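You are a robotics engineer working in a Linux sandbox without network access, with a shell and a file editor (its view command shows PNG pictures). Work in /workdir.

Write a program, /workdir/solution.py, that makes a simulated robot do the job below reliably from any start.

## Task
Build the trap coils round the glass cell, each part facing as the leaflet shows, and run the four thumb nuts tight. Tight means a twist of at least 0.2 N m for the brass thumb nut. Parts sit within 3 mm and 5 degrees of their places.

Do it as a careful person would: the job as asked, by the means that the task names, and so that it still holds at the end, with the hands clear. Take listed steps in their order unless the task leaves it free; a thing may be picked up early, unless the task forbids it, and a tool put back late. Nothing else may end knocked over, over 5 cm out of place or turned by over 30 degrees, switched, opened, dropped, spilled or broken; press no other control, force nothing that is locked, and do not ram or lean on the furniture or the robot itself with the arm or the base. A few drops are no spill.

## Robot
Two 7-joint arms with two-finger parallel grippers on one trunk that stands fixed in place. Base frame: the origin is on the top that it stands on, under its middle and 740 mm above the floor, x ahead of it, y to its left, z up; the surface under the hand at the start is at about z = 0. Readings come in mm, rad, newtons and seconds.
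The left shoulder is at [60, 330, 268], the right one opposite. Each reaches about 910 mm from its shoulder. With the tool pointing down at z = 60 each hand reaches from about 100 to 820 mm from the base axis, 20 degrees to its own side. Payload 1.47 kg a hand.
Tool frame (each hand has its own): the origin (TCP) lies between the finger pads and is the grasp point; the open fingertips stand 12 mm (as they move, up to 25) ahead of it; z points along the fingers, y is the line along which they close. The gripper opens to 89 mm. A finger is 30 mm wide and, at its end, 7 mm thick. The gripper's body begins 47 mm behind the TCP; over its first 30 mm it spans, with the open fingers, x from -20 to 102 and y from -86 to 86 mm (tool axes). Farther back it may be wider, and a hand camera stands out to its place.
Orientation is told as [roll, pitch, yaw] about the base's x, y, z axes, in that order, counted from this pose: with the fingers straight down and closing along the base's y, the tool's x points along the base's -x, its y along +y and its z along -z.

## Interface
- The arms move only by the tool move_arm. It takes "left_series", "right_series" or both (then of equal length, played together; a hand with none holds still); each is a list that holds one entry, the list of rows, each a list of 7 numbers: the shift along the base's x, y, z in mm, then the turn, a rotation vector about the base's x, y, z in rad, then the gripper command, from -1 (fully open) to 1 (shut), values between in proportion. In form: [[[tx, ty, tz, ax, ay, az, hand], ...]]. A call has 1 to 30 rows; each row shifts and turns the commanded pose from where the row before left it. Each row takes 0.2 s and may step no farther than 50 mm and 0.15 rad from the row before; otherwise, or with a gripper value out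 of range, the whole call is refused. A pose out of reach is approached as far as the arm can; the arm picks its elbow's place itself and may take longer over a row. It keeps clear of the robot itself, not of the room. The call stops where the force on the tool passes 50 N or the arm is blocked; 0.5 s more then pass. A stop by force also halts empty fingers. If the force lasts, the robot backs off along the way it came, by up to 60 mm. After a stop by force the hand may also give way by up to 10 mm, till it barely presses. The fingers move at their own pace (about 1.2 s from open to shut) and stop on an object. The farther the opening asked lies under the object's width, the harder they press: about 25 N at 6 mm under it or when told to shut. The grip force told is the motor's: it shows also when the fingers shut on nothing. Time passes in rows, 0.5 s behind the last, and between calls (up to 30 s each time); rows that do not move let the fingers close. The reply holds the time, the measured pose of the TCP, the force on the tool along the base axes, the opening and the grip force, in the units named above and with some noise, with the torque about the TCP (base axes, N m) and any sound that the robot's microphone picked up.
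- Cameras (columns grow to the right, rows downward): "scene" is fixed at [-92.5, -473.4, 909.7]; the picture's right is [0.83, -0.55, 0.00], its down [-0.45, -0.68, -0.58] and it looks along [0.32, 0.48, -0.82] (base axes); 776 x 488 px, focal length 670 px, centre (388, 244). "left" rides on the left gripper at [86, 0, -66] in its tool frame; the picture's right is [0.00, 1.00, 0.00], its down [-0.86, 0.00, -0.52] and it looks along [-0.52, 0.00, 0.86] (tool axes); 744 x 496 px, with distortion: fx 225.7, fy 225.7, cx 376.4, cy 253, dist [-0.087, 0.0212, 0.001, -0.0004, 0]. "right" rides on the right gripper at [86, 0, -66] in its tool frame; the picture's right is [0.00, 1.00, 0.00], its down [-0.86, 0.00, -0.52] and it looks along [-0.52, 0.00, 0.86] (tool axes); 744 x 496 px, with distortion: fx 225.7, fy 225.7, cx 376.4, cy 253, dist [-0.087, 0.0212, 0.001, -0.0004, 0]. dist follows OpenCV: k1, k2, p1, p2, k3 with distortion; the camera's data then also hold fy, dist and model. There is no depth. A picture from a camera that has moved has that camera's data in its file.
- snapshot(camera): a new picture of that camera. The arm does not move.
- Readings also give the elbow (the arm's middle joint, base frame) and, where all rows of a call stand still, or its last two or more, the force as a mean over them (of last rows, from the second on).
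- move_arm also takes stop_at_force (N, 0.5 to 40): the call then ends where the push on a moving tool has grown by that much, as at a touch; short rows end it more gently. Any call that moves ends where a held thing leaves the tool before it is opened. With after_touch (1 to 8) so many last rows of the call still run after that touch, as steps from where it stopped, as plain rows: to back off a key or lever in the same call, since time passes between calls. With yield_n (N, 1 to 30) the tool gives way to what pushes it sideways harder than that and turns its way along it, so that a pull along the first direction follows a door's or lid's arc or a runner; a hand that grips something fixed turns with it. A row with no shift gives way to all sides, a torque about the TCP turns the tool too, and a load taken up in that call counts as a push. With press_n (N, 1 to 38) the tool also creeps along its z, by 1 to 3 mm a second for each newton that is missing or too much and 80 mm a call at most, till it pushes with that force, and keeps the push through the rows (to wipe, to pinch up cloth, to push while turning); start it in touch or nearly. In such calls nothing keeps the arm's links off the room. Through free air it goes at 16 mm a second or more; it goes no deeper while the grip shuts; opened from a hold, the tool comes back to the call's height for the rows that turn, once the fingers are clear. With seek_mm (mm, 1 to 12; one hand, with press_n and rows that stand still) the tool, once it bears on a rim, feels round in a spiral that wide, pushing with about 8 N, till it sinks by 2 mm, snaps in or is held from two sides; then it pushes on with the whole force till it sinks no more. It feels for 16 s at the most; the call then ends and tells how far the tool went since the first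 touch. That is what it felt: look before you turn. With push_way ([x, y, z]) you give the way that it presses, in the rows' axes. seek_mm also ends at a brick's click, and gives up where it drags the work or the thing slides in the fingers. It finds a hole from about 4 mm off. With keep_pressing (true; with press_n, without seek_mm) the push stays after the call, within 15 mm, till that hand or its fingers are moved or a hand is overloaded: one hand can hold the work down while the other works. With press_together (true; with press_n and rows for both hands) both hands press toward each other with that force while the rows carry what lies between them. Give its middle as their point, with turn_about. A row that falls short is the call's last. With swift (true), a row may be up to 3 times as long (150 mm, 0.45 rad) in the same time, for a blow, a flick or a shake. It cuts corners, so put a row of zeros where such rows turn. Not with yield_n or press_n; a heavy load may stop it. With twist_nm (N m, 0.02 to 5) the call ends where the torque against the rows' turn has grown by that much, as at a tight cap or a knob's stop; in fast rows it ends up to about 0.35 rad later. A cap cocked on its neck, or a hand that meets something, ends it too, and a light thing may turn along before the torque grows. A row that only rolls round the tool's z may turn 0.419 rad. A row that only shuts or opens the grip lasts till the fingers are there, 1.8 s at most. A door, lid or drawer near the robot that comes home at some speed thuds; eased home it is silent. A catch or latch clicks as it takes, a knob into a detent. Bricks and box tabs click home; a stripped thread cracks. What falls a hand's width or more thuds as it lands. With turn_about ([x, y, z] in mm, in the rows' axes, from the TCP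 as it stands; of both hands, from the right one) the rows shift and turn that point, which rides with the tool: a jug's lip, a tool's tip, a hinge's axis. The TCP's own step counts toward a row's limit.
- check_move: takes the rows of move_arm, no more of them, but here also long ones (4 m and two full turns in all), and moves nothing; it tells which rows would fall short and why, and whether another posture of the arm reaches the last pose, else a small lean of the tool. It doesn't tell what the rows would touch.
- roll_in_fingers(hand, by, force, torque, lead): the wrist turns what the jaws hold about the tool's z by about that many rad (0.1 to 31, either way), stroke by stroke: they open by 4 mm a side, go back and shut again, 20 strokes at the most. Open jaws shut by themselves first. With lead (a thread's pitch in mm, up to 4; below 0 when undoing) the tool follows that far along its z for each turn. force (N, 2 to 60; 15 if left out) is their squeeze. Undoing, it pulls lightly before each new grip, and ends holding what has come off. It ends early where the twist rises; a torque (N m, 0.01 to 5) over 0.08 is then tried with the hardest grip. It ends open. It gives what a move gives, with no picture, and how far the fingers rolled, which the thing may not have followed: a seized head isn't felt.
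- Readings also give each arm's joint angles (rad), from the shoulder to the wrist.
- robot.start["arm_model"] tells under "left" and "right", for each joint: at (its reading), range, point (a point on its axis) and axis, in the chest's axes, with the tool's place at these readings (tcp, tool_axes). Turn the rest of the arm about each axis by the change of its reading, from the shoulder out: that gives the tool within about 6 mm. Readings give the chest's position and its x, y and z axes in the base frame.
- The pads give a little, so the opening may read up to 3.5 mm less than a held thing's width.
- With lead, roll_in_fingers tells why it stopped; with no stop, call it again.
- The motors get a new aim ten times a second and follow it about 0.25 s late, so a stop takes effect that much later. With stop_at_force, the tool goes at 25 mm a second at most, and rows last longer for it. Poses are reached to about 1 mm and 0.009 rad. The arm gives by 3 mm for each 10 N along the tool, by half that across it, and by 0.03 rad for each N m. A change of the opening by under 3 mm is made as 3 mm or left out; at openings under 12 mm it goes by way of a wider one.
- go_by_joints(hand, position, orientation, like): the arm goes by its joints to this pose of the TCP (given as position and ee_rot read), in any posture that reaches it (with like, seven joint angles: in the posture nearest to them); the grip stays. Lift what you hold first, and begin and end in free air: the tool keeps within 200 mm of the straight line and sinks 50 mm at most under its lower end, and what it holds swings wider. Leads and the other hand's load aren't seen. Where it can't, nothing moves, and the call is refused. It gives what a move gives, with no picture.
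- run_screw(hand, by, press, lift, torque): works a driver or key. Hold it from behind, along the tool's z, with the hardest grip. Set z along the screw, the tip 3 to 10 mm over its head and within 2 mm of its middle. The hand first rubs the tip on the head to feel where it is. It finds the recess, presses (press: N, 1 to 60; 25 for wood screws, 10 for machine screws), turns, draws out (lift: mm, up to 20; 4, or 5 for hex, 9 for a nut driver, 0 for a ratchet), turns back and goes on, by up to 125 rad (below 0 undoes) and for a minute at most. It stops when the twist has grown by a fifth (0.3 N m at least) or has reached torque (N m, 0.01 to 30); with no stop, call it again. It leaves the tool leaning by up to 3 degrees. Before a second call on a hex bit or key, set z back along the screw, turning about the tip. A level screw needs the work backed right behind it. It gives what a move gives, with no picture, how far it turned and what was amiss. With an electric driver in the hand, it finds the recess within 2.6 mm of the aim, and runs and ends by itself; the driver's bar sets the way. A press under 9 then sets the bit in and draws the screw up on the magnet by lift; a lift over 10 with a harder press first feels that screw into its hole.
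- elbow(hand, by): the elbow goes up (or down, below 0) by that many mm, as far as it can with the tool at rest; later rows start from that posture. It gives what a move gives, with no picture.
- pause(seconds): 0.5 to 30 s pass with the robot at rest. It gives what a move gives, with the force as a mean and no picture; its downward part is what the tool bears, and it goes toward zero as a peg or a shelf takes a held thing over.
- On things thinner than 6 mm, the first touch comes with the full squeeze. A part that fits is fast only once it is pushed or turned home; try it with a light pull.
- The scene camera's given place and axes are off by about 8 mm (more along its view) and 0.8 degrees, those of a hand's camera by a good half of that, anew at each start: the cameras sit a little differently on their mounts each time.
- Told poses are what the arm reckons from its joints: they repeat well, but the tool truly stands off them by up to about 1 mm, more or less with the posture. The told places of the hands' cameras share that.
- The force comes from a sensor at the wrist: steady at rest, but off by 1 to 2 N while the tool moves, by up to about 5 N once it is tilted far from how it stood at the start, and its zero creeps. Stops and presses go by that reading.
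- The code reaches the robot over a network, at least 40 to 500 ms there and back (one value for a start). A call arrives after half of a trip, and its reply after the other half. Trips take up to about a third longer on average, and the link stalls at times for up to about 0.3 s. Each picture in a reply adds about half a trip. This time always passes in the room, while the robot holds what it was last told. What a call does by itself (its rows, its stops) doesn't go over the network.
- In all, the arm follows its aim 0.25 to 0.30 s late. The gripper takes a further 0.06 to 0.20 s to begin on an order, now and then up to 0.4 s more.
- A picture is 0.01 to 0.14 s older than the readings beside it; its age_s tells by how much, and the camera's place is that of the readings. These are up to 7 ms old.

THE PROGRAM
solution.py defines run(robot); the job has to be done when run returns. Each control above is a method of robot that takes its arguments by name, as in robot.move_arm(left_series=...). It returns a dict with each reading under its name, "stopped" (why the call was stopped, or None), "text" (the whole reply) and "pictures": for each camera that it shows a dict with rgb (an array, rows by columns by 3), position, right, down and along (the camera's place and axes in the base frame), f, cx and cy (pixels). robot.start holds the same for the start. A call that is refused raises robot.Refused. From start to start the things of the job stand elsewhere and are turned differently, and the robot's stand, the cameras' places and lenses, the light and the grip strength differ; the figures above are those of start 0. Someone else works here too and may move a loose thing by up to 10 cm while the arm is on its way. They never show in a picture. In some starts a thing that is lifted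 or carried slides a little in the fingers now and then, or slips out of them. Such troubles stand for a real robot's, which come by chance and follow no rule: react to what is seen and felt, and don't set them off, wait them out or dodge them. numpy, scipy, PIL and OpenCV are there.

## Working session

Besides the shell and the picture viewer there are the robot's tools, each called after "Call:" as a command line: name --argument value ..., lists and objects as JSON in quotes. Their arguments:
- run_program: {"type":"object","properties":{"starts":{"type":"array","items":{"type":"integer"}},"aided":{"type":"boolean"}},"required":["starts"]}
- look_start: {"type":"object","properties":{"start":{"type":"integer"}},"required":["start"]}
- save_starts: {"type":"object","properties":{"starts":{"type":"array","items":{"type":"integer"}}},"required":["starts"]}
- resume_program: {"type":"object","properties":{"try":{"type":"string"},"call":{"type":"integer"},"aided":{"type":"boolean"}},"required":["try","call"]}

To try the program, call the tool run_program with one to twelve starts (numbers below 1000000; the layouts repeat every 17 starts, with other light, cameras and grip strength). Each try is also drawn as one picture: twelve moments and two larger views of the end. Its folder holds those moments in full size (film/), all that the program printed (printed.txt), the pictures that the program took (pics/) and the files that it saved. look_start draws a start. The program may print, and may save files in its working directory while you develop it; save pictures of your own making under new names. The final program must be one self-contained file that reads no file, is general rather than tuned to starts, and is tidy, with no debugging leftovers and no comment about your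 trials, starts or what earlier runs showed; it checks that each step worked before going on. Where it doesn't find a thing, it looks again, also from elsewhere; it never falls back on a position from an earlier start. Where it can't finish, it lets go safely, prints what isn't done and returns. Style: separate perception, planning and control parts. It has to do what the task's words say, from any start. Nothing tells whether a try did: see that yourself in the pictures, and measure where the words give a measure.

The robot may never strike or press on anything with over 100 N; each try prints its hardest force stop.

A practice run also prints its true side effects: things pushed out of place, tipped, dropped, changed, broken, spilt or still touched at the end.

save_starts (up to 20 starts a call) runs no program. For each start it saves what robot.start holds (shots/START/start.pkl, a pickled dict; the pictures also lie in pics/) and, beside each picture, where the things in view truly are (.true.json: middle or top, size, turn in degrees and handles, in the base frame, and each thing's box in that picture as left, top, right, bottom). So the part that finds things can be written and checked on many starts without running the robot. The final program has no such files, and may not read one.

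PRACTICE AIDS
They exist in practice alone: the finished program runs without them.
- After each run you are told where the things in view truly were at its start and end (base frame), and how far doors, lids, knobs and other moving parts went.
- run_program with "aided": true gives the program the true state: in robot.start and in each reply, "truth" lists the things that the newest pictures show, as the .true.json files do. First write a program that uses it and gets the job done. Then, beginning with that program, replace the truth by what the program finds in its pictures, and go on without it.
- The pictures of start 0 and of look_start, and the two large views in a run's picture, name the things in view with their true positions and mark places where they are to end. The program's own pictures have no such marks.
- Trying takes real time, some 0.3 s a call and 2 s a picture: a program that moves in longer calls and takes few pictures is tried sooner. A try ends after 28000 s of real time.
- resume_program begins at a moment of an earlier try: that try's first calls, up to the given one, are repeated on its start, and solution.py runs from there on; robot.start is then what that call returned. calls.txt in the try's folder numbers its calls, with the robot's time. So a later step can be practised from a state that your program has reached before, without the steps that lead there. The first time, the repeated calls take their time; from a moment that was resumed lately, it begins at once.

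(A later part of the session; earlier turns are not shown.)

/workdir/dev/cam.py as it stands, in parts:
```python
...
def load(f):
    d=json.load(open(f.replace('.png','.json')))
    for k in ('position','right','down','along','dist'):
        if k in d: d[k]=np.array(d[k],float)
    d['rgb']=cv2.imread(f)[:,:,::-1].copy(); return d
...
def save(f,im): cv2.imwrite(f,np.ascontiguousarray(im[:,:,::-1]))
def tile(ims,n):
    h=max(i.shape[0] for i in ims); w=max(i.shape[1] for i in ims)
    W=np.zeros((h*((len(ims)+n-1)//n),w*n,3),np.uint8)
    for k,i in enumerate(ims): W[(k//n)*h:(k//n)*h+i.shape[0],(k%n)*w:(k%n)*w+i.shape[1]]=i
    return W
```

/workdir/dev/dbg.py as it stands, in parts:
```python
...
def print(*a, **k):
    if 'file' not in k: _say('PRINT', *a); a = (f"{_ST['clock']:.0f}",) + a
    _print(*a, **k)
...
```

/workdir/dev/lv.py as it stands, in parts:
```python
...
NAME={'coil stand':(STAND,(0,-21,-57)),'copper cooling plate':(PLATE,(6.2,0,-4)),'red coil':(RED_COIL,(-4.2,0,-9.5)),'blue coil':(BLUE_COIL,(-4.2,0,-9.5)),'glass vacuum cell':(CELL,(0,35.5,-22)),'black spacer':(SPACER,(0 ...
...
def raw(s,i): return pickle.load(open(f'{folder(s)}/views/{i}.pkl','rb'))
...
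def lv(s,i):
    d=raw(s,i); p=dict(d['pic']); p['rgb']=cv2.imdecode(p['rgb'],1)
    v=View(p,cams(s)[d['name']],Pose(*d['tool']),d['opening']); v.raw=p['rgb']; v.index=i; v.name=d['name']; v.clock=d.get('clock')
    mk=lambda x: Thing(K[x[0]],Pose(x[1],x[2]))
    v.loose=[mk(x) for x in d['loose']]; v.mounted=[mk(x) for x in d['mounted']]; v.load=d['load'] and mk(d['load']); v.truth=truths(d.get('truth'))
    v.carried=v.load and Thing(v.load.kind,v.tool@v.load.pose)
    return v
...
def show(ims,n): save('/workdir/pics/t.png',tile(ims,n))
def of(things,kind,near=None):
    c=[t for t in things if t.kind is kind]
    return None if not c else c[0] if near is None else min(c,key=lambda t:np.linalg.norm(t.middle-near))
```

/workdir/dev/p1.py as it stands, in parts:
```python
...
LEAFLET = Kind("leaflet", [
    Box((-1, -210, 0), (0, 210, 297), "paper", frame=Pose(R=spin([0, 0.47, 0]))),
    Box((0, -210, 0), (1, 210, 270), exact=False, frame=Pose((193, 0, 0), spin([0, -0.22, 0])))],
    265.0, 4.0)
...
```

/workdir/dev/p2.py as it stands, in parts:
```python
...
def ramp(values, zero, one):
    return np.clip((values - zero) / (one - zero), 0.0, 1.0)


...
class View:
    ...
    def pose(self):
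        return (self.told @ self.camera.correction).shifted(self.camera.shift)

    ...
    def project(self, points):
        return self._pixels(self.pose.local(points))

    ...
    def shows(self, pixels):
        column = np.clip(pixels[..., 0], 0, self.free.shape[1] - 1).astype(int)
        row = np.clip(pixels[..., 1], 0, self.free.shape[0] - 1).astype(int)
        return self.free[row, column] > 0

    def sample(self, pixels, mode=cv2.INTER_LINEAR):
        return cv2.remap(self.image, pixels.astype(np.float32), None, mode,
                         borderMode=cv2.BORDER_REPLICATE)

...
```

```bash
cd /workdir/runs; f(){ grep -v "ODD move_arm stopped.*changed\|stops so far" 019_start$1/log.txt | grep -B$3 -A$4 -m1 "$2" | cut -c1-200; echo ------; }; f 38 "came down on" 8 6; f 40 "came down on" 8 6; f 42 "didn't close" 10 4;  f 48 "Red coil: it doesn" 70 0 | head -24; f 48 "didn't close" 10 6
```

```text
  449.6 c261   refit inspect spacer q0.49 d[0.43 1.17 0.01] r[ 0.  0. -0.]
  449.6 c262 MOVE spacer [ 251.07 -334.49   28.8 ] arm -1 seat lean 0 0 twist 3.2 3.9 D122
  458.2 c264   lower 99.9 r p[ 250.65 -334.29   99.3 ] F[-0.3 -0.3 -0.8] w26.9 tw3.19
  459.1 c266   view 45 r p[ 250.75 -334.39   99.4 ] F[-0.3 -0.3 -0.2] w26.9 tw3.19
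  459.1 c266   review *spacer [-0.85 -0.04] q0.82 | thumb nut [0. 0.] q0.84
  462.3 c268   settle 2 miss 0.20 r p[ 250.05 -334.49   85.8 ] F[-0.1 -0.5 -0.3] w26.9 tw3.43
  463.2 c269   ODD move_arm None {'right hand out of reach, approached as far as the arm can': "row 1 (row 1: the arm would meet the robot's body; short by 5.0 mm and 0.0 rad)"}
  463.2 c269   lower 65.7 r p[ 250.05 -334.49   85.8 ] F[ 0.  -0.2 -0.2] w26.9 tw3.43 STOP
  463.2 c269 PRINT Spacer: the fingers came down on something.
  469.6 c273   view 46 r p[ 254.35 -283.19  219.5 ] F[ 0.  -0.5 -0.3] w88.8 tw4.91
  474.9 c276   view 47 r p[ 300.65 -337.59  219.6 ] F[-0.1 -0.2 -0.3] w88.8 tw3.35
  480.1 c279   view 48 r p[ 252.05 -385.99  219.4 ] F[ 0.  -0.2 -0.4] w88.8 tw1.90
  480.1 c279 SEARCH [46, 47, 48] MISSING [] spacer [ 251. -334.   29.] t0
  480.1 c280 MOVE spacer [ 250.91 -334.28   28.8 ] arm -1 seat lean 0 0 twist 3.2 3.9 D122
  488.8 c282   lower 99.9 r p[ 250.95 -334.19   99.9 ] F[-0.2 -0.1 -0.2] w26.9 tw3.38
------
  489.2 c242 MOVE spacer [ 119.13 -160.29   28.8 ] arm -1 seat lean 0 0 twist 3.2 3.6 D112
  498.5 c244   lower 99.9 r p[ 118.91 -160.85   99.9 ] F[ 0.2 -0.1  0.1] w27.3 tw2.97
  499.8 c246   view 38 r p[ 119.01 -160.65  100.3 ] F[0.2 0.1 0.1] w27.3 tw2.97
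  499.8 c246   review *spacer [ 0.31 -0.22] q0.80 | thumb nut [0. 0.] q0.61
  501.7 c247   ODD move_arm None {'right hand out of reach, approached as far as the arm can': "row 1 (row 1: the arm would meet the robot's body; short by 4.0 mm and 0.0 rad)"}
  501.7 c247   settle 1 miss 0.63 r p[ 118.81 -160.75   99.  ] F[0.2 0.4 0.3] w27.3 tw2.97 STOP
  502.9 c248   ODD move_arm None {'right hand out of reach, approached as far as the arm can': "row 1 (row 1: the arm would meet the robot's body; short by 5.0 mm and 0.0 rad)"}
  502.9 c248   lower 65.7 r p[ 118.91 -160.75   99.1 ] F[0.2 0.3 0.3] w27.3 tw2.97 STOP
  502.9 c248 PRINT Spacer: the fingers came down on something.
  510.4 c252   view 39 r p[ 175.31 -165.85  220.4 ] F[0.1 0.4 0.2] w88.5 tw1.03
  516.4 c255   view 40 r p[ 137.71 -113.85  220.4 ] F[0.1 0.3 0.2] w88.5 tw2.47
  523.3 c258   view 41 r p[  72.11 -129.75  220.1 ] F[-0.2  0.4  0.1] w88.5 tw4.24
  523.3 c258 SEARCH [39, 40, 41] MISSING [] spacer [ 119. -160.   29.] t0
  523.3 c259 CHECK ["row 9 (row 9: the arm would meet the robot's body; short by 36.0 mm and 0.0 rad; another posture of the arm reaches the last pose)"]
  523.3 c260 CHECK ["row 10 (row 10: the arm would meet the robot's body; short by 49.0 mm and 0.0 rad; another posture of the arm reaches the last pose)"]
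------
  155.1 c91   refit inspect copper plate q0.68 d[0.15 0.44 0.22] r[0.   0.   1.71]
  160.8 c93 MOVE red coil [ 261.63 -258.62    9.5 ] arm -1 seat lean 0 0 twist 2.8 2.3 D147
  166.9 c95   lower 99.6 r p[ 259.51 -232.12   99.9 ] F[0.  0.8 0.1] w40.9 tw3.07
  167.7 c97   view 23 r p[ 259.81 -231.82  100.1 ] F[-0.1  0.3  0.4] w40.9 tw3.06
  167.7 c97   review *red coil [-0.16 -0.14] q0.88 | blue coil [0. 0.] q0.52 | spacer [0. 0.] q0.78 | thumb nut [0. 0.] q0.67
  170.8 c98   settle 1 miss 0.39 r p[ 259.81 -232.12   47.2 ] F[-0.6  0.   0.2] w40.9 tw3.08
  172.2 c99   lower 30.1 r p[ 260.31 -231.72   30.4 ] F[-0.2 -0.4  0.5] w40.9 tw3.08
  173.4 c100   lower 27.1 r p[ 260.11 -231.82   27.9 ] F[-0.1 -0.2 -0.1] w40.9 tw3.08
  175.0 c101   grip 0.0 r p[ 260.01 -231.82   27.8 ] F[ 0.  -0.1 -0.1] w0.0 tw3.08
  176.4 c102   grip 41.0 r p[ 260.01 -231.82   27.8 ] F[-0.1 -0.1 -0.1] w40.9 tw3.08
  176.4 c102 PRINT Red coil: the fingers didn't close on it.
  182.4 c106   view 24 r p[ 259.31 -308.02  221.  ] F[-0.3  0.5 -0.2] w88.7 tw1.84
  187.2 c109   view 25 r p[ 309.81 -243.82  220.7 ] F[-0.2 -0.1  0.1] w88.7 tw3.32
  191.9 c112   view 26 r p[ 229.21 -222.32  220.2 ] F[ 0.1 -0.1  0.2] w88.7 tw4.92
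  191.9 c112 SEARCH [24, 25, 26] MISSING [] red coil [ 204. -311.   10.] t0
------
   97.8 c52   view 15 r p[344.7 -70.2 170.3] F[ 0.   0.  -0.3] w89.0 tw5.62
   97.8 c52 GAUGE right [ 1.77  1.28 -4.51] [-5.69  2.02 -5.43] shift [0. 0. 0.] offset [0.75 1.04 0.  ] stand [345.38 -69.88   0.  ] -178.52875112866394
  112.5 c56   view 16 l p[345.4 -69.7 170. ] F[ 0.1  0.2 -0.4] w89.0 tw0.90
  117.0 c59   view 17 l p[345.4 -69.9 169.6] F[-0.1  0.  -0.3] w89.0 tw2.47
  121.2 c62   view 18 l p[345.3 -70.2 170.1] F[ 0.   0.1 -0.2] w89.0 tw3.95
  125.7 c65   view 19 l p[345.4 -70.1 170. ] F[ 0.   0.  -0.2] w89.0 tw5.54
  125.7 c65 GAUGE left [ 0.52 -1.46  7.58] [-0.01  1.35  0.84] shift [ 0.48  1.01 -0.  ] offset [ 1.19  0.43 -0.  ] stand [345.38 -69.88   0.  ] -178.52875112866394
  133.8 c67 MOVE copper plate [425.9   73.52   4.  ] arm -1 seat lean 0 0 twist 3.8 2.4 D451
  142.6 c69   lower 99.6 r p[398.55  73.34  99.8 ] F[ 0.   0.1 -0.3] w40.3 tw3.52
  143.5 c71   view 20 r p[398.55  73.14  99.7 ] F[ 0.1 -0.1 -0.4] w40.3 tw3.52
  143.5 c71   review *copper plate [0.59 0.56] q0.81
  154.3 c78   settle 7 miss 0.10 r p[399.45  73.94  35.9 ] F[ 0.  -0.1 -0.3] w40.3 tw3.45
  155.4 c79   lower 29.2 r p[399.55  74.34  29.6 ] F[-0.2 -0.1 -0.4] w40.3 tw3.44
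  156.8 c80   lower 26.2 r p[399.65  74.34  26.4 ] F[-0.1  0.1 -0.4] w40.3 tw3.44
  158.1 c81   grip 0.0 r p[399.65  74.24  26.5 ] F[-0.3 -0.6 -0.1] w30.4 tw3.44
  164.6 c85   view 21 r p[344.25 -43.06 161.8 ] F[-0.2 -0.3 -4.6] w30.4 tw2.53
  164.6 c85   refit carry copper plate q0.79 d[ 0.76 -0.21 -0.23] r[-0.9  -0.14 -7.37]
  164.6 c85   refit present stand q0.81 d[-0.01  0.01  0.  ] r[ 0.    0.   -0.12]
  164.6 c85 INSERT copper plate seated [344.36 -43.14  47.29] entry 139.7
  168.9 c88   settle 3 miss 0.29 r p[344.45 -42.96 142.9 ] F[-0.1 -0.1 -4.3] w30.4 tw2.50
  171.1 c89   lower 133.7 r p[343.95 -43.26 133.9 ] F[-0.1  0.  -4.4] w30.4 tw2.48
  175.2 c90   lower 51.3 r p[343.95 -43.16  50.8 ] F[ 0.1  0.  -4.4] w30.4 tw2.19
  177.1 c91   lower 45.3 r p[344.15 -42.66  47.2 ] F[ 0.2  0.5 -3.8] w30.4 tw2.17 STOP
  178.5 c92   grip 41.0 r p[344.35 -43.56  47.3 ] F[ 0.  -0.1 -0.4] w41.3 tw2.18
  946.5 c596 CHECK ["row 15 (row 15: the arm would meet the robot's body; short by 22.0 mm and 0.175 rad; another posture of the arm reaches the last pose)"]
  948.2 c598 MOVE copper plate [144.26  74.96   4.  ] arm -1 seat lean 0 0 twist 1.7 3.9 D365
  957.6 c600   lower 99.6 r p[147.15 100.74  99.4 ] F[-0.3  0.  -0.6] w41.3 tw1.90
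  958.5 c602   view 53 r p[147.05 100.74  99.5 ] F[-0.3  0.  -0.7] w41.3 tw1.90
  958.5 c602   review *copper plate [0.01 0.83] q0.75 | thumb nut [0. 0.] q0.68
  964.6 c605   settle 3 miss 0.31 r p[146.95 102.84  35.8 ] F[-0.3  0.1 -0.4] w41.3 tw2.08
  965.8 c606   lower 29.2 r p[146.65 102.54  29.5 ] F[-0.2 -0.2 -0.5] w41.3 tw2.10
  967.1 c607   lower 26.2 r p[146.65 102.74  26.2 ] F[-0.1  0.  -0.5] w41.3 tw2.11
  968.9 c608   grip 0.0 r p[146.55 102.74  26.1 ] F[-0.3 -0.1 -0.6] w0.0 tw2.11
  970.8 c609   grip 41.0 r p[146.65 102.74  26.1 ] F[-0.3  0.  -0.5] w40.6 tw2.11
  970.8 c609 PRINT Copper plate: the fingers didn't close on it.
  975.8 c613   view 54 r p[184.05  43.34 219.9 ] F[-0.3  0.1 -0.5] w89.0 tw0.89
  980.9 c616   view 55 r p[157.25 123.44 219.9 ] F[-0.3  0.1 -0.4] w89.0 tw2.67
  980.9 c616 SEARCH [54, 55] MISSING [] copper plate [122.  17.   4.] t0
  987.8 c618 CHECK ["row 15 (row 15: the arm would meet the robot's body; short by 21.0 mm and 0.175 rad; another posture of the arm reaches the last pose)"]
  989.1 c620 MOVE copper plate [121.53  16.78   4.  ] arm -1 seat lean 0 0 twist 1.6 3.9 D303
  999.5 c622   lower 99.6 r p[125.05  42.74  99.3 ] F[-0.6 -0.1 -0.3] w41.3 tw1.49
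------
```

```bash
cd /workdir/runs; f(){ grep -v "ODD move_arm stopped.*changed\|stops so far" 019_start$1/log.txt | grep -B$3 -A$4 -m1 "$2" | cut -c1-170; echo ------; }; f 49 "sticks on" 26 3;  f 49 "not on its seat" 34 0; f 49 "hand's way" 3 6
```

```text
  452.2 c220 INSERT spacer seated [258.96 133.95  96.71] entry 176.6
  457.4 c223   settle 3 miss 0.26 r p[259.37 134.01 180.3 ] F[ 0.1  0.2 -0.6] w14.8 tw4.16
  459.5 c224   lower 170.6 r p[259.37 134.11 170.6 ] F[ 0.   0.3 -0.5] w14.8 tw4.16
  463.3 c225   lower 100.7 r p[259.27 134.01 100.7 ] F[-0.1  0.  -0.5] w14.8 tw4.24
  465.3 c226   lower 94.7 r p[259.47 134.11  96.9 ] F[-0.1  0.2  0.4] w14.8 tw4.24 STOP
  466.9 c227   grip 27.0 r p[259.47 134.11  96.8 ] F[ 0.3 -0.1 -0.4] w27.2 tw4.24
  470.9 c231   view 47 r p[259.57 134.41 185.  ] F[ 0.1  0.1 -0.3] w27.2 tw4.17
  470.9 c231   refit inspect spacer q0.73 d[ 0.36  0.05 -0.02] r[ 0.  0. -0.]
  481.9 c233 MOVE spacer [ 367.75 -171.57   36.8 ] arm 1 seat lean 15 15 twist 1.4 3.7 D498
  494.3 c235   lower 108.6 l p[ 362.96 -172.65  108.9 ] F[0.6 0.5 0.4] w27.5 tw1.57
  495.4 c237   view 48 l p[ 363.06 -172.65  108.9 ] F[0.5 0.5 0.4] w27.5 tw1.57
  495.4 c237   review spacer [0. 0.] q0.05 | *spacer [ 1.17 -0.22] q0.79 | thumb nut [0. 0.] q0.00
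  497.7 c238   settle 1 miss 0.37 l p[ 364.26 -172.75   96.7 ] F[0.5 0.5 0.7] w27.5 tw1.57
  499.6 c239   lower 73.1 l p[ 364.16 -173.15   73.  ] F[0.4 0.4 0.5] w27.5 tw1.59
  501.0 c240   lower 70.1 l p[ 364.16 -173.45   69.6 ] F[0.7 0.4 0.5] w27.5 tw1.60
  502.7 c241   grip 0.0 l p[ 364.16 -173.55   69.9 ] F[0.4 0.5 0.8] w15.1 tw1.60
  511.5 c245   view 49 l p[183.46 211.85 196.4 ] F[ 0.   0.7 -0.8] w15.1 tw3.79
  511.5 c245   refit carry spacer q0.77 d[-0.01  0.05 -0.01] r[-0.05  0.12  1.31]
  511.5 c245   refit present stand q0.58 d[-0.03  0.09 -0.  ] r[ 0.    0.   -0.58]
  511.5 c245 INSERT spacer seated [183.7  212.47  95.59] entry 175.5
  515.3 c247   settle 2 miss 0.28 l p[183.66 212.55 178.4 ] F[-0.1  0.8 -0.6] w15.1 tw3.78
  517.5 c248   lower 169.5 l p[184.06 211.95 173.8 ] F[-0.5  0.9  0.2] w15.1 tw3.78 STOP
  518.8 c249   lower 99.6 l p[184.36 211.85 173.6 ] F[-0.3  0.8 -0.1] w15.1 tw3.78 STOP
  521.4 c251   lower 99.6 l p[183.76 212.25 173.6 ] F[-0.6  0.6 -0.1] w15.1 tw3.78 STOP
  524.0 c253   lower 99.6 l p[184.26 211.75 173.6 ] F[-0.2  1.   0.4] w15.1 tw3.78 STOP
  526.6 c255   lower 99.6 l p[183.86 212.65 172.9 ] F[-0.3  0.7 -0.6] w14.8 tw3.77 STOP
  527.7 c256 PRINT Spacer: it sticks on its way down.
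  532.9 c260   view 50 l p[212.46  25.55 196.6 ] F[ 0.5  1.  -0.3] w14.8 tw3.18
  532.9 c260   refit carry spacer q0.76 d[-1.64 -0.37 -0.01] r[  0.43   0.25 -11.3 ]
  540.8 c262   lower 69.6 l p[213.46  24.35  70.2 ] F[ 0.5  0.8 -0.5] w14.8 tw3.18
------
 1004.0 c531   grip 41.0 l p[219.26 199.85 122.8 ] F[0.2 0.7 0.2] w41.1 tw3.76
 1007.6 c535   view 68 l p[219.16 199.65 183.7 ] F[-0.1  0.6 -0.1] w41.1 tw3.76
 1007.6 c535   refit inspect copper plate q0.69 d[0.19 0.12 0.24] r[0.   0.   1.96]
 1007.6 c536 MOVE thumb nut [ 171.2  -130.74    7.5 ] arm 1 seat lean 0 0 twist 3.2 3.1 D398
 1017.2 c538   lower 99.8 l p[ 171.46 -131.45  100.2 ] F[0.1 0.6 0.1] w37.2 tw3.25
 1018.4 c540   view 69 l p[ 171.56 -131.35  100.2 ] F[0.  0.7 0.3] w37.2 tw3.25
 1018.4 c540   review *thumb nut [-1.84  1.61] q0.78
 1022.4 c541   settle 1 miss 0.35 l p[ 169.76 -129.05   42.9 ] F[0.2 0.5 0.3] w37.2 tw3.31
 1023.9 c542   lower 31.3 l p[ 169.86 -129.45   32.1 ] F[0.2 0.6 0.4] w37.2 tw3.32
 1025.3 c543   lower 28.3 l p[ 169.76 -129.35   28.5 ] F[0.  0.6 0.2] w37.2 tw3.33
 1027.0 c544   grip 0.0 l p[ 169.76 -129.35   28.7 ] F[0.1 0.7 0.3] w25.7 tw3.33
 1033.3 c548   view 70 l p[260.46 132.85 163.9 ] F[ 0.1  0.6 -0.4] w25.7 tw3.10
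 1033.3 c548   refit carry thumb nut q0.51 d[-0.87  0.04 -0.01] r[ 0.01 -0.1  -0.03]
 1033.3 c548   refit present stand q0.36 d[-0.01 -0.01  0.  ] r[ 0.    0.   -0.04]
 1033.3 c548 INSERT thumb nut seated [260.65 132.83 139.19] entry 142.1
 1035.9 c549   settle 1 miss 0.09 l p[260.76 132.65 145.8 ] F[ 0.2  0.9 -0.3] w25.7 tw3.10
 1038.0 c550   lower 137.2 l p[260.96 132.45 141.5 ] F[-0.4  1.   0.8] w25.7 tw3.10 STOP
 1040.3 c552   settle 1 miss 0.14 l p[261.96 132.65 145.1 ] F[ 0.   0.7 -0.4] w25.7 tw3.10
 1042.2 c553   lower 137.2 l p[262.36 132.45 141.6 ] F[-0.1  0.9  0.7] w25.7 tw3.09 STOP
 1050.0 c559   settle 5 miss 0.30 l p[261.36 133.65 145.4 ] F[ 0.   0.9 -0.4] w25.7 tw3.09
 1051.8 c560   lower 137.2 l p[261.46 133.35 141.6 ] F[0.1 0.9 0.8] w25.7 tw3.09 STOP
 1062.3 c568   settle 7 miss 0.51 l p[259.86 133.45 144.7 ] F[ 0.1  0.7 -0.2] w25.7 tw3.10
 1064.2 c569   lower 137.2 l p[259.66 133.35 140.6 ] F[-0.4  1.2  0.2] w25.7 tw3.09 STOP
 1065.9 c570   lower 137.2 l p[259.66 133.35 140.5 ] F[-0.2  1.1  0.4] w25.2 tw3.09 STOP
 1088.0 c571   ODD roll_in_fingers the grip shut on nothing {}
 1088.0 c571   roll (3.665, False) l p[258.96 134.75 139.7 ] F[-0.2  0.7  0.3] w0.0 tw2.76 STOP tilt 0.003
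 1088.0 c571 RUNDOWN mount (3.665, False)
 1089.8 c572   grip 37.0 l p[258.96 134.75 139.5 ] F[0.  0.6 0.1] w36.7 tw2.76
 1093.4 c576   view 71 l p[258.96 134.65 183.3 ] F[-0.1  0.9 -0.1] w36.7 tw2.76
 1093.4 c576   refit inspect thumb nut q0.12 d[-0.06  0.64  2.43] r[ 0.  0. -0.]
 1098.5 c579   view 72 l p[231.56 124.15 189.4 ] F[0.2 0.7 0.4] w88.7 tw1.51
 1104.2 c582   view 73 l p[280.36 111.85 189.4 ] F[-0.1  0.6  0.3] w88.7 tw3.18
 1110.2 c585   view 74 l p[268.46 162.15 189.6 ] F[-0.1  0.6  0.3] w88.7 tw4.97
 1110.2 c585   refit inspect thumb nut q0.09 d[-1.64  1.53 -0.19] r[0. 0. 0.]
 1110.2 c585 PRINT Thumb nut: it is not on its seat.
------
 1358.0 c636   refit inspect thumb nut q0.73 d[-0.06 -0.05 -0.03] r[0. 0. 0.]
 1358.0 c637 MOVE thumb nut [ 626.78 -130.48    7.5 ] arm -1 relay [ 465.   -285.     28.34] lean 0 0 twist 3.1 3.0 D525
 1364.9 c639   lower 99.8 r p[ 626.87 -130.79  158.8 ] F[ 0.   1.1 -0.2] w38.4 tw3.02 STOP
 1364.9 c639 PRINT Thumb nut: something is in the hand's way.
 1370.1 c642   view 81 r p[ 620.17 -180.39  220.5 ] F[ 0.2  1.2 -0.2] w88.4 tw1.23
 1375.8 c645   view 82 r p[ 626.07 -132.39  220.3 ] F[ 0.1  0.9 -0.2] w88.4 tw3.07
 1381.8 c648   view 83 r p[589.87 -96.49 220.1 ] F[0.4 0.8 0.2] w88.4 tw5.01
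 1381.8 c648 SEARCH [81, 82, 83] MISSING ['thumb nut'] thumb nut [ 627. -131.    8.] t0
 1391.0 c650 MOVE thumb nut [ 97.17 166.67   7.5 ] arm 1 relay [152.5   10.67  29.18] lean 15 15 twist 2.2 3.3 D125
 1401.2 c652   lower 102.9 l p[ 92.36 163.95 102.2 ] F[0.  1.  0.7] w37.6 tw2.22
------
```

```bash
cd /workdir/dev; cat > /tmp/a.py <<'E'
exec(open('/workdir/dev/lv.py').read())
for s,i in ((36,56),(49,81)):
    v=lv(s,i); L=of(v.loose,LEAFLET); print(s, L and (L.pose.t, math.degrees(L.pose.yaw)))
    names=set()
    for j in range(12):
        for t in raw(s,j)['truth']:
            if t['name'] not in NAME and t['name'] not in names: names.add(t['name']); print('   ',t)
ims=[lv(36,55).raw,lv(36,56).raw,lv(49,81).raw,lv(49,82).raw]
show(ims,2)
E
python3 /tmp/a.py
```

```text
Traceback (most recent call last):
  File "/tmp/a.py", line 1, in <module>
    exec(open('/workdir/dev/lv.py').read())
    ~~~~^^^^^^^^^^^^^^^^^^^^^^^^^^^^^^^^^^^
  File "<string>", line 3, in <module>
ModuleNotFoundError: No module named 'cam'
```

View /workdir/pics/t.png

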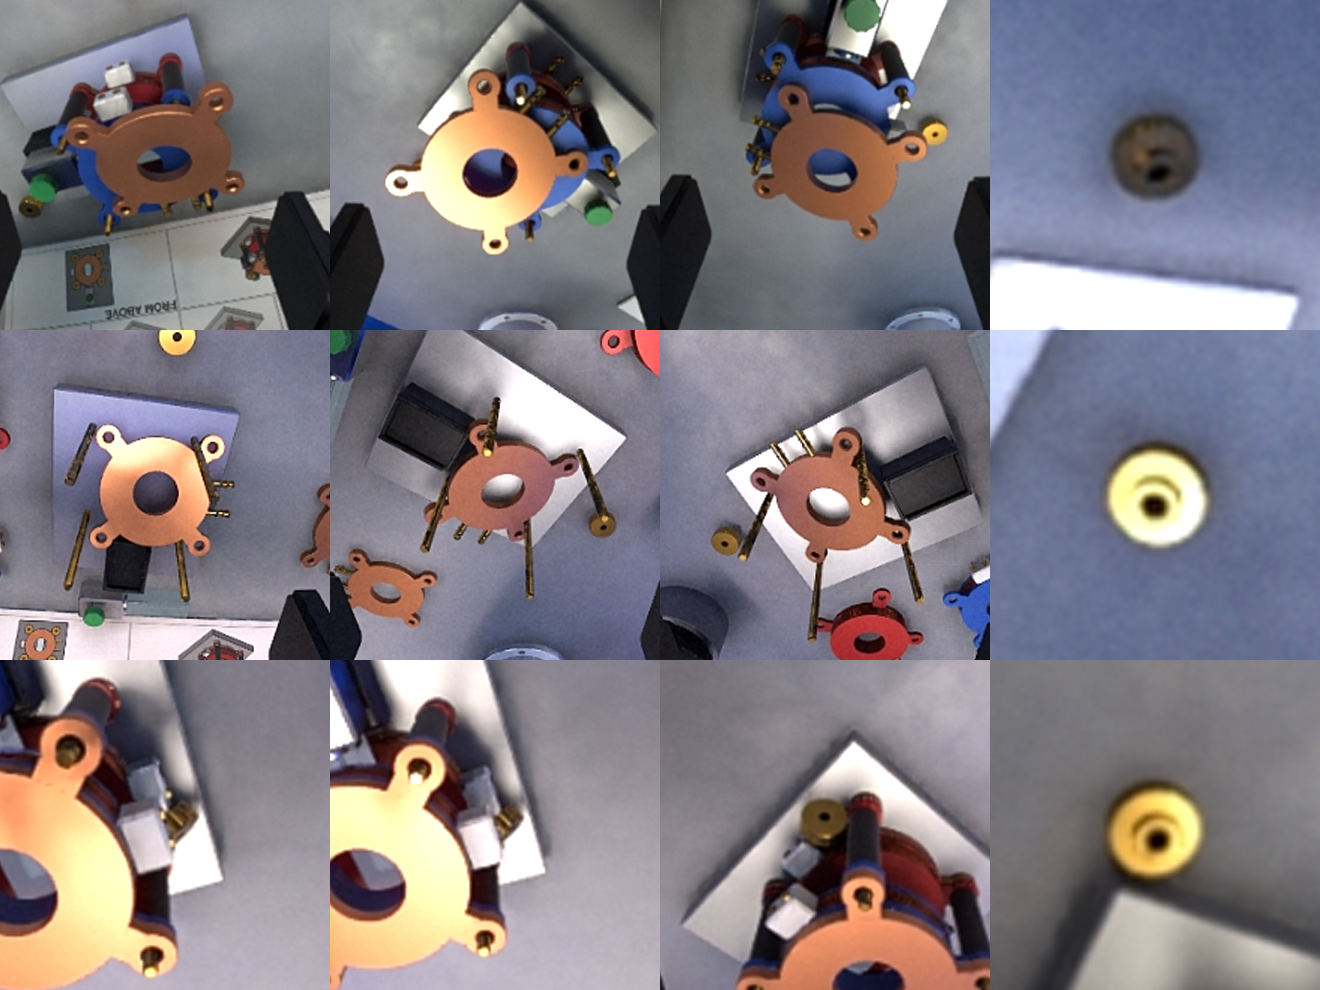

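```bash
cd /workdir/dev; sed -i '1a sys.path.insert(0,"/workdir/dev")' lv.py; python3 /tmp/a.py
```

```text
36 (array([484.43,  39.94,   0.  ]), 1.7776146410093494)
    {'name': 'coil leaflet', 'centre': [577.0, 42.0, 133.0], 'size': [420.0, 193.0, 265.0], 'yaw': -88.0, 'tilt': 0, 'foot_top_z': [0.0, 265.0]}
49 (array([526.68, 187.03,   0.  ]), -0.12913338020059892)
    {'name': 'coil leaflet', 'centre': [619.0, 190.0, 133.0], 'size': [420.0, 193.0, 265.0], 'yaw': -90.0, 'tilt': 0, 'foot_top_z': [0.0, 265.0]}
    {'name': 'splitter cube', 'centre': [239.0, -732.0, 45.0], 'size': [34.0, 34.0, 67.0], 'yaw': -90.0, 'tilt': 0, 'foot_top_z': [11.0, 78.0]}
    {'name': 'post stand', 'centre': [125.0, -768.0, 16.0], 'size': [132.0, 290.0, 31.0], 'yaw': -90.0, 'tilt': 0, 'foot_top_z': [0.0, 31.0]}
    {'name': 'mirror mount', 'centre': [171.0, -732.0, 49.0], 'size': [38.0, 34.0, 76.0], 'yaw': -90.0, 'tilt': 0, 'foot_top_z': [11.0, 87.0]}
    {'name': 'orange photodiode', 'centre': [87.0, -732.0, 56.0], 'size': [32.0, 33.0, 90.0], 'yaw': -90.0, 'tilt': 0, 'foot_top_z': [11.0, 101.0]}
```

View /workdir/pics/t.png

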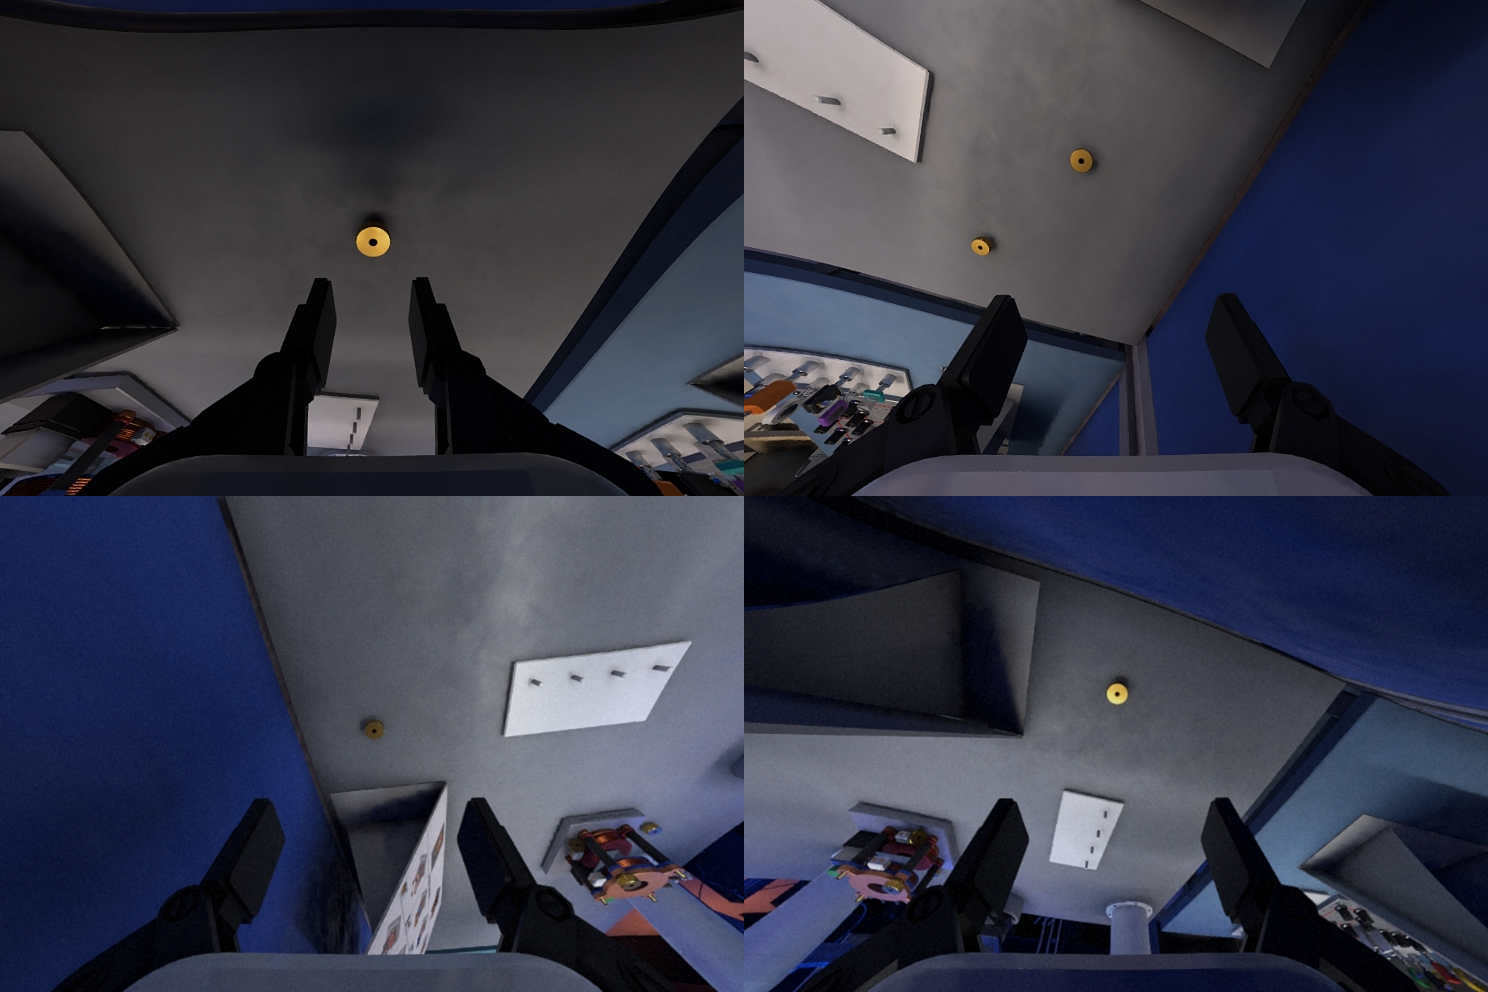

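```bash
cd /workdir/dev; cat t1.py | head -40; cat data.py | head -40; cat cam.py | head -40; ls ../shots | tr '\n' ' '; ls ../shots/3 ../shots/3/pics
```

```text
import sys,time,pickle
exec(''.join(open(f'/workdir/dev/p{i}.py').read() for i in (1,2,3)))
from data import starts,get
np.set_printoptions(precision=2,suppress=True,linewidth=170)
NAME={'coil stand':(STAND,(0,-21,-57)),'copper cooling plate':(PLATE,(6.2,0,-4)),'red coil':(RED_COIL,(-4.2,0,-9.5)),'blue coil':(BLUE_COIL,(-4.2,0,-9.5)),'glass vacuum cell':(CELL,(0,35.5,-22)),'black spacer':(SPACER,(0,0,-29)),'brass thumb nut':(NUT,(0,0,-7.5)),'peg board':(BOARD,(0,0,-12)),'coil leaflet':(LEAFLET,(0,-96.5,-133))}
def truths(T):
    out=[]
    for t in T:
        if t['name'] in NAME:
            k,o=NAME[t['name']]; R=about_z(math.radians(t['yaw'])); th=Thing(k,Pose(np.array(t['centre'])+R@o,R)); th.tilt=t['tilt']
            if k is LEAFLET: th.pose=th.pose@Pose(R=about_z(math.pi/2))
            out.append(th)
    return out
def report(kind,found,TT):
    s=[];used=set()
    for th,q in [f for f in sorted(found,key=lambda f:-f[1]) if f[1]>0.3]:
        c=[t for t in TT if t.kind is kind]
        t=min(c,key=lambda t:np.linalg.norm(t.middle-th.middle)) if c else None
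        if t is None or np.linalg.norm(t.middle-th.middle)>12: s.append(f'FALSE q{q:.2f} at {th.middle.round()}'); continue
        d=th.middle-t.middle; a=math.degrees(th.pose.tilt)-t.tilt if kind in(NUT,SPACER) else math.degrees(wrap(th.pose.yaw-t.pose.yaw))
        s+=[] if id(t) in used else [f'q{q:.2f} {np.linalg.norm(d):.1f}mm {a:.0f}d']; used.add(id(t))
    miss=[t.middle.round() for t in TT if t.kind is kind and id(t) not in used]
    print('  ',kind.name,'|'.join(s),('MISSED',miss) if miss else '')
def setup(n):
    L,T,_=get(n); cams={a:Camera() for a in('left','right')}
    V=[View(p,cams[a],Pose(rep[a+'_position'],Rotation.from_euler('xyz',rep[a+'_ee_rot']).as_matrix()@DOWNWARD),88.8) for tag,a,rep,p in L]
    for v,l in zip(V,L): v.tag,v.arm=l[:2]
    return L,truths(T),cams,V
if __name__=='__main__':
  for n in [int(a) for a in sys.argv[1:]] or sorted(starts()):
    t0=time.time(); L,TT,cams,V=setup(n); S=[v for v in V if v.tag=='survey']
    plan=FloorPlan(S); G=[g for k in RINGS for g in ring_guesses(plan,k)]
    print(n,'rings',len(G))
    for a,c in cams.items():
        th=[Thing(g.kind,g.pose) for g in G]
        calibrate(c,[v for v in S if v.arm==a],th,[],(6,4,3,2,1.5,1,1)); c1=c.correction
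        calibrate(c,[v for v in V if v.arm==a],th,[],(2,1.5,1,1)); c2=c.correction
        0 and print('  ',a,CAMERA_MOUNT.R@c2.t,np.degrees(spin_of(c2.R)),'survey only diff',CAMERA_MOUNT.R@(c1.t-c2.t),np.degrees(spin_of(c1.R@c2.R.T)))
    pickle.dump({a:(c.correction.t,c.correction.R) for a,c in cams.items()},open(f'/tmp/cal{n}.pkl','wb'))
    plan=FloorPlan(S); known=[Thing(ROBOT_BODY,Pose())]
import pickle,glob,re,numpy as np
def starts(): return {int(re.search(r'start(\d+)',f).group(1)):f for f in sorted(glob.glob('/workdir/runs/01[12]_start*/log.pkl'))}
def get(n): return pickle.load(open(starts()[n],'rb'))
import numpy as np, cv2, json, glob
def load(f):
    d=json.load(open(f.replace('.png','.json')))
    for k in ('position','right','down','along','dist'):
        if k in d: d[k]=np.array(d[k],float)
    d['rgb']=cv2.imread(f)[:,:,::-1].copy(); return d
def project(c,P):
    Q=np.asarray(P,float)-c['position']
    z=Q@c['along']; x=(Q@c['right'])/z; y=(Q@c['down'])/z
    if 'dist' in c:
        k1,k2,p1,p2,k3=c['dist']; r2=x*x+y*y; k=1+r2*(k1+r2*(k2+r2*k3))
        x,y=x*k+2*p1*x*y+p2*(r2+2*x*x), y*k+p1*(r2+2*y*y)+2*p2*x*y
    return np.stack([c['f']*x+c['cx'],c.get('fy',c['f'])*y+c['cy']],-1)
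def ortho(c,o,ex,ey,w,h,res,interp=cv2.INTER_CUBIC):
    i,j=np.meshgrid((np.arange(w)-(w-1)/2)*res,(np.arange(h)-(h-1)/2)*res)
    P=np.array(o)+i[...,None]*np.array(ex)+j[...,None]*np.array(ey)
    uv=project(c,P).astype(np.float32)
    return cv2.remap(c['rgb'],uv[...,0],uv[...,1],interp)
def save(f,im): cv2.imwrite(f,np.ascontiguousarray(im[:,:,::-1]))
def tile(ims,n):
    h=max(i.shape[0] for i in ims); w=max(i.shape[1] for i in ims)
    W=np.zeros((h*((len(ims)+n-1)//n),w*n,3),np.uint8)
    for k,i in enumerate(ims): W[(k//n)*h:(k//n)*h+i.shape[0],(k%n)*w:(k%n)*w+i.shape[1]]=i
    return W
0 1 10 11 12 13 14 15 16 2 3 4 5 6 7 8 9 ../shots/3:
pics
start.pkl

../shots/3/pics:
000_left.json
000_left.png
000_left.true.json
000_right.json
000_right.png
000_right.true.json
000_scene.json
000_scene.png
000_scene.true.json
```

```bash
cd /workdir/dev; cat > /tmp/a.py <<'E'
exec(open('/workdir/dev/lv.py').read())
ims=[]
for s in (34,36,38,39,40,42,44,46,47,48,49,50):
    vs=[lv(s,i) for i in range(12)]
    x,y=np.meshgrid(np.arange(900,-300,-5.0),np.arange(1000,-1000,-5.0),indexing='ij')
    P=np.stack([x,y,0*x],-1); acc=np.zeros(x.shape+(3,)); tot=np.zeros(x.shape)
    for v in vs:
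        px=v.project(P); w=P-v.pose.t; far=np.linalg.norm(w,axis=-1); wt=ramp(-w[...,2]/far,0.3,0.8)*(350/far)**4*v.shows(px)
        acc+=wt[...,None]*v.sample(px)/v.grey*110; tot+=wt
    im=np.clip(acc/(tot[...,None]+1e-6),0,255).astype(np.uint8)
    for X in (0,700): im[int((900-X)/5),::4]=(255,255,0)
    for Y in (-600,0,600): im[::4,int((1000-Y)/5)]=(255,255,0)
    cv2.putText(im,str(s),(2,235),0,0.6,(255,255,255),2); ims.append(im)
show(ims,3)
E
python3 /tmp/a.py
```

```text
(no output)
```

View /workdir/pics/t.png

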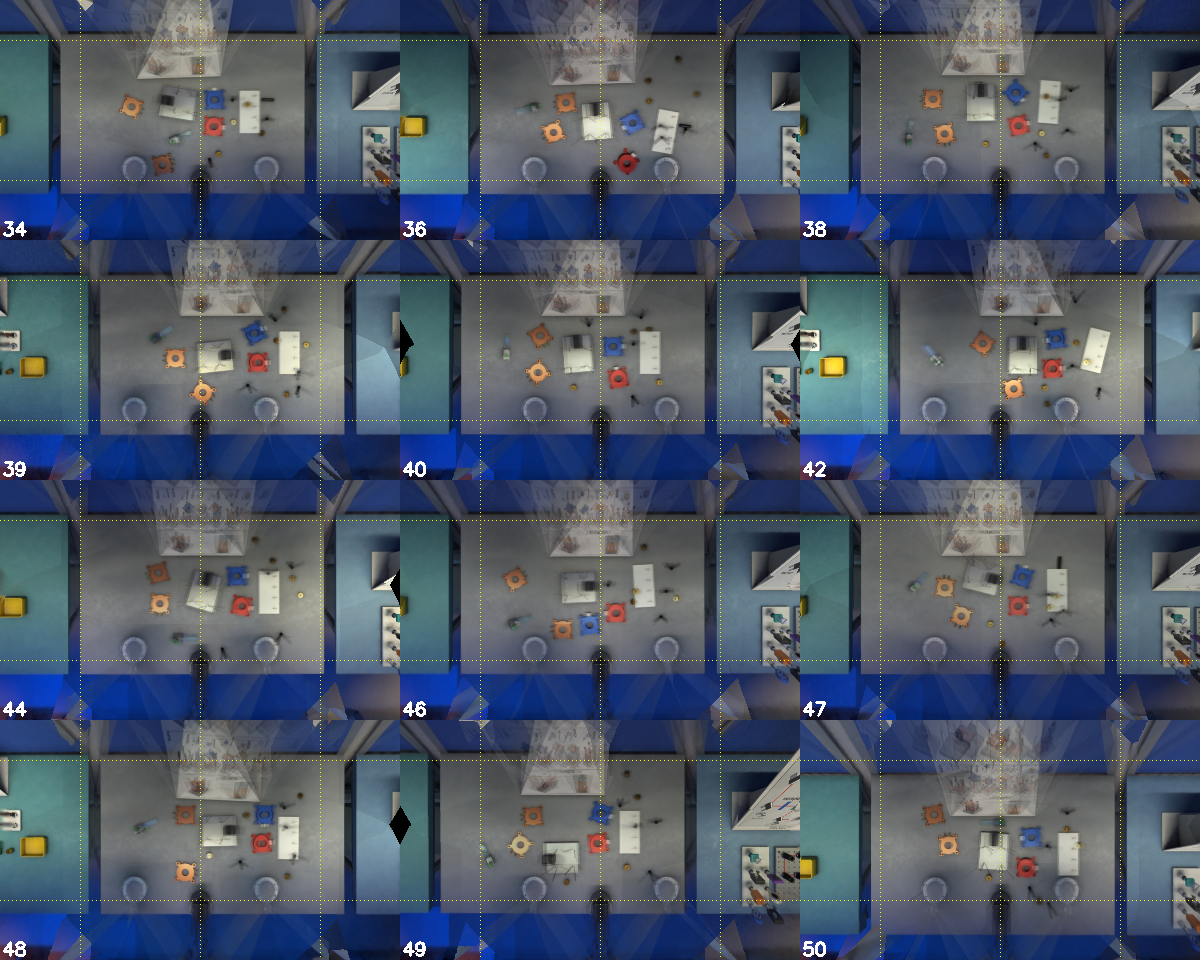

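```bash
cd /workdir/dev; cat > /tmp/a.py <<'E'
from cam import *
ims=[]
for n in (15,2,16,5):
    ims.append(load(f'/workdir/shots/{n}/pics/000_scene.png')['rgb'])
save('/workdir/pics/t.png',tile(ims,2))
E
PYTHONPATH=. python3 /tmp/a.py; grep -n "" ../runs/019_start49/calls.txt | sed -n '636,641p'; sed -n '/c637 MOVE/,/c642/p' ../runs/019_start49/log.txt | cut -c1-400
```

```text
636:636 1358.4 s snapshot
637:637 1359.5 s check_move
638:638 1363.5 s move_arm
639:639 1364.9 s move_arm
640:640 1368.9 s move_arm
641:641 1370.1 s move_arm
 1358.0 c637 MOVE thumb nut [ 626.78 -130.48    7.5 ] arm -1 relay [ 465.   -285.     28.34] lean 0 0 twist 3.1 3.0 D525
 1364.9 c639   ODD move_arm stopped in row 3 (right hand): the force on the tool changed by as much as was asked; the commanded pose now lies on the row's line, as far along as the tool got {}
 1364.9 c639   lower 99.8 r p[ 626.87 -130.79  158.8 ] F[ 0.   1.1 -0.2] w38.4 tw3.02 STOP
 1364.9 c639 PRINT Thumb nut: something is in the hand's way.
 1370.1 c642   view 81 r p[ 620.17 -180.39  220.5 ] F[ 0.2  1.2 -0.2] w88.4 tw1.23Traceback (most recent call last):
  File "/tmp/a.py", line 1, in <module>
    from cam import *
  File "/workdir/dev/cam.py", line 1, in <module>
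    import numpy as np, cv2, json, glob
ModuleNotFoundError: No module named 'cv2'
```

View /workdir/pics/t.png

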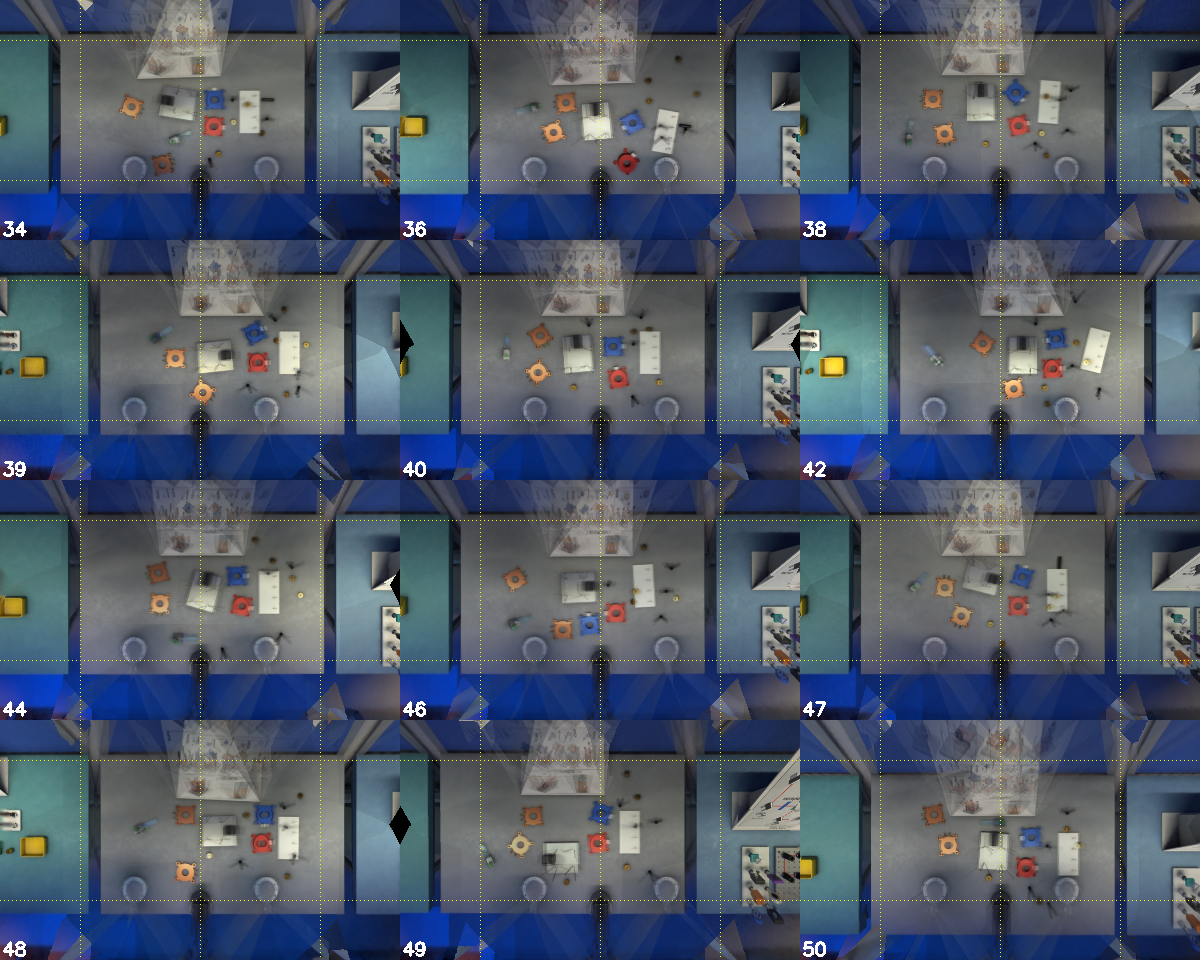

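```bash
cd /workdir/dev; sed -i '1i import sys; sys.path.insert(0,"/workdir/dev")' /tmp/a.py; python3 /tmp/a.py && echo ok
```

```text
ok
```

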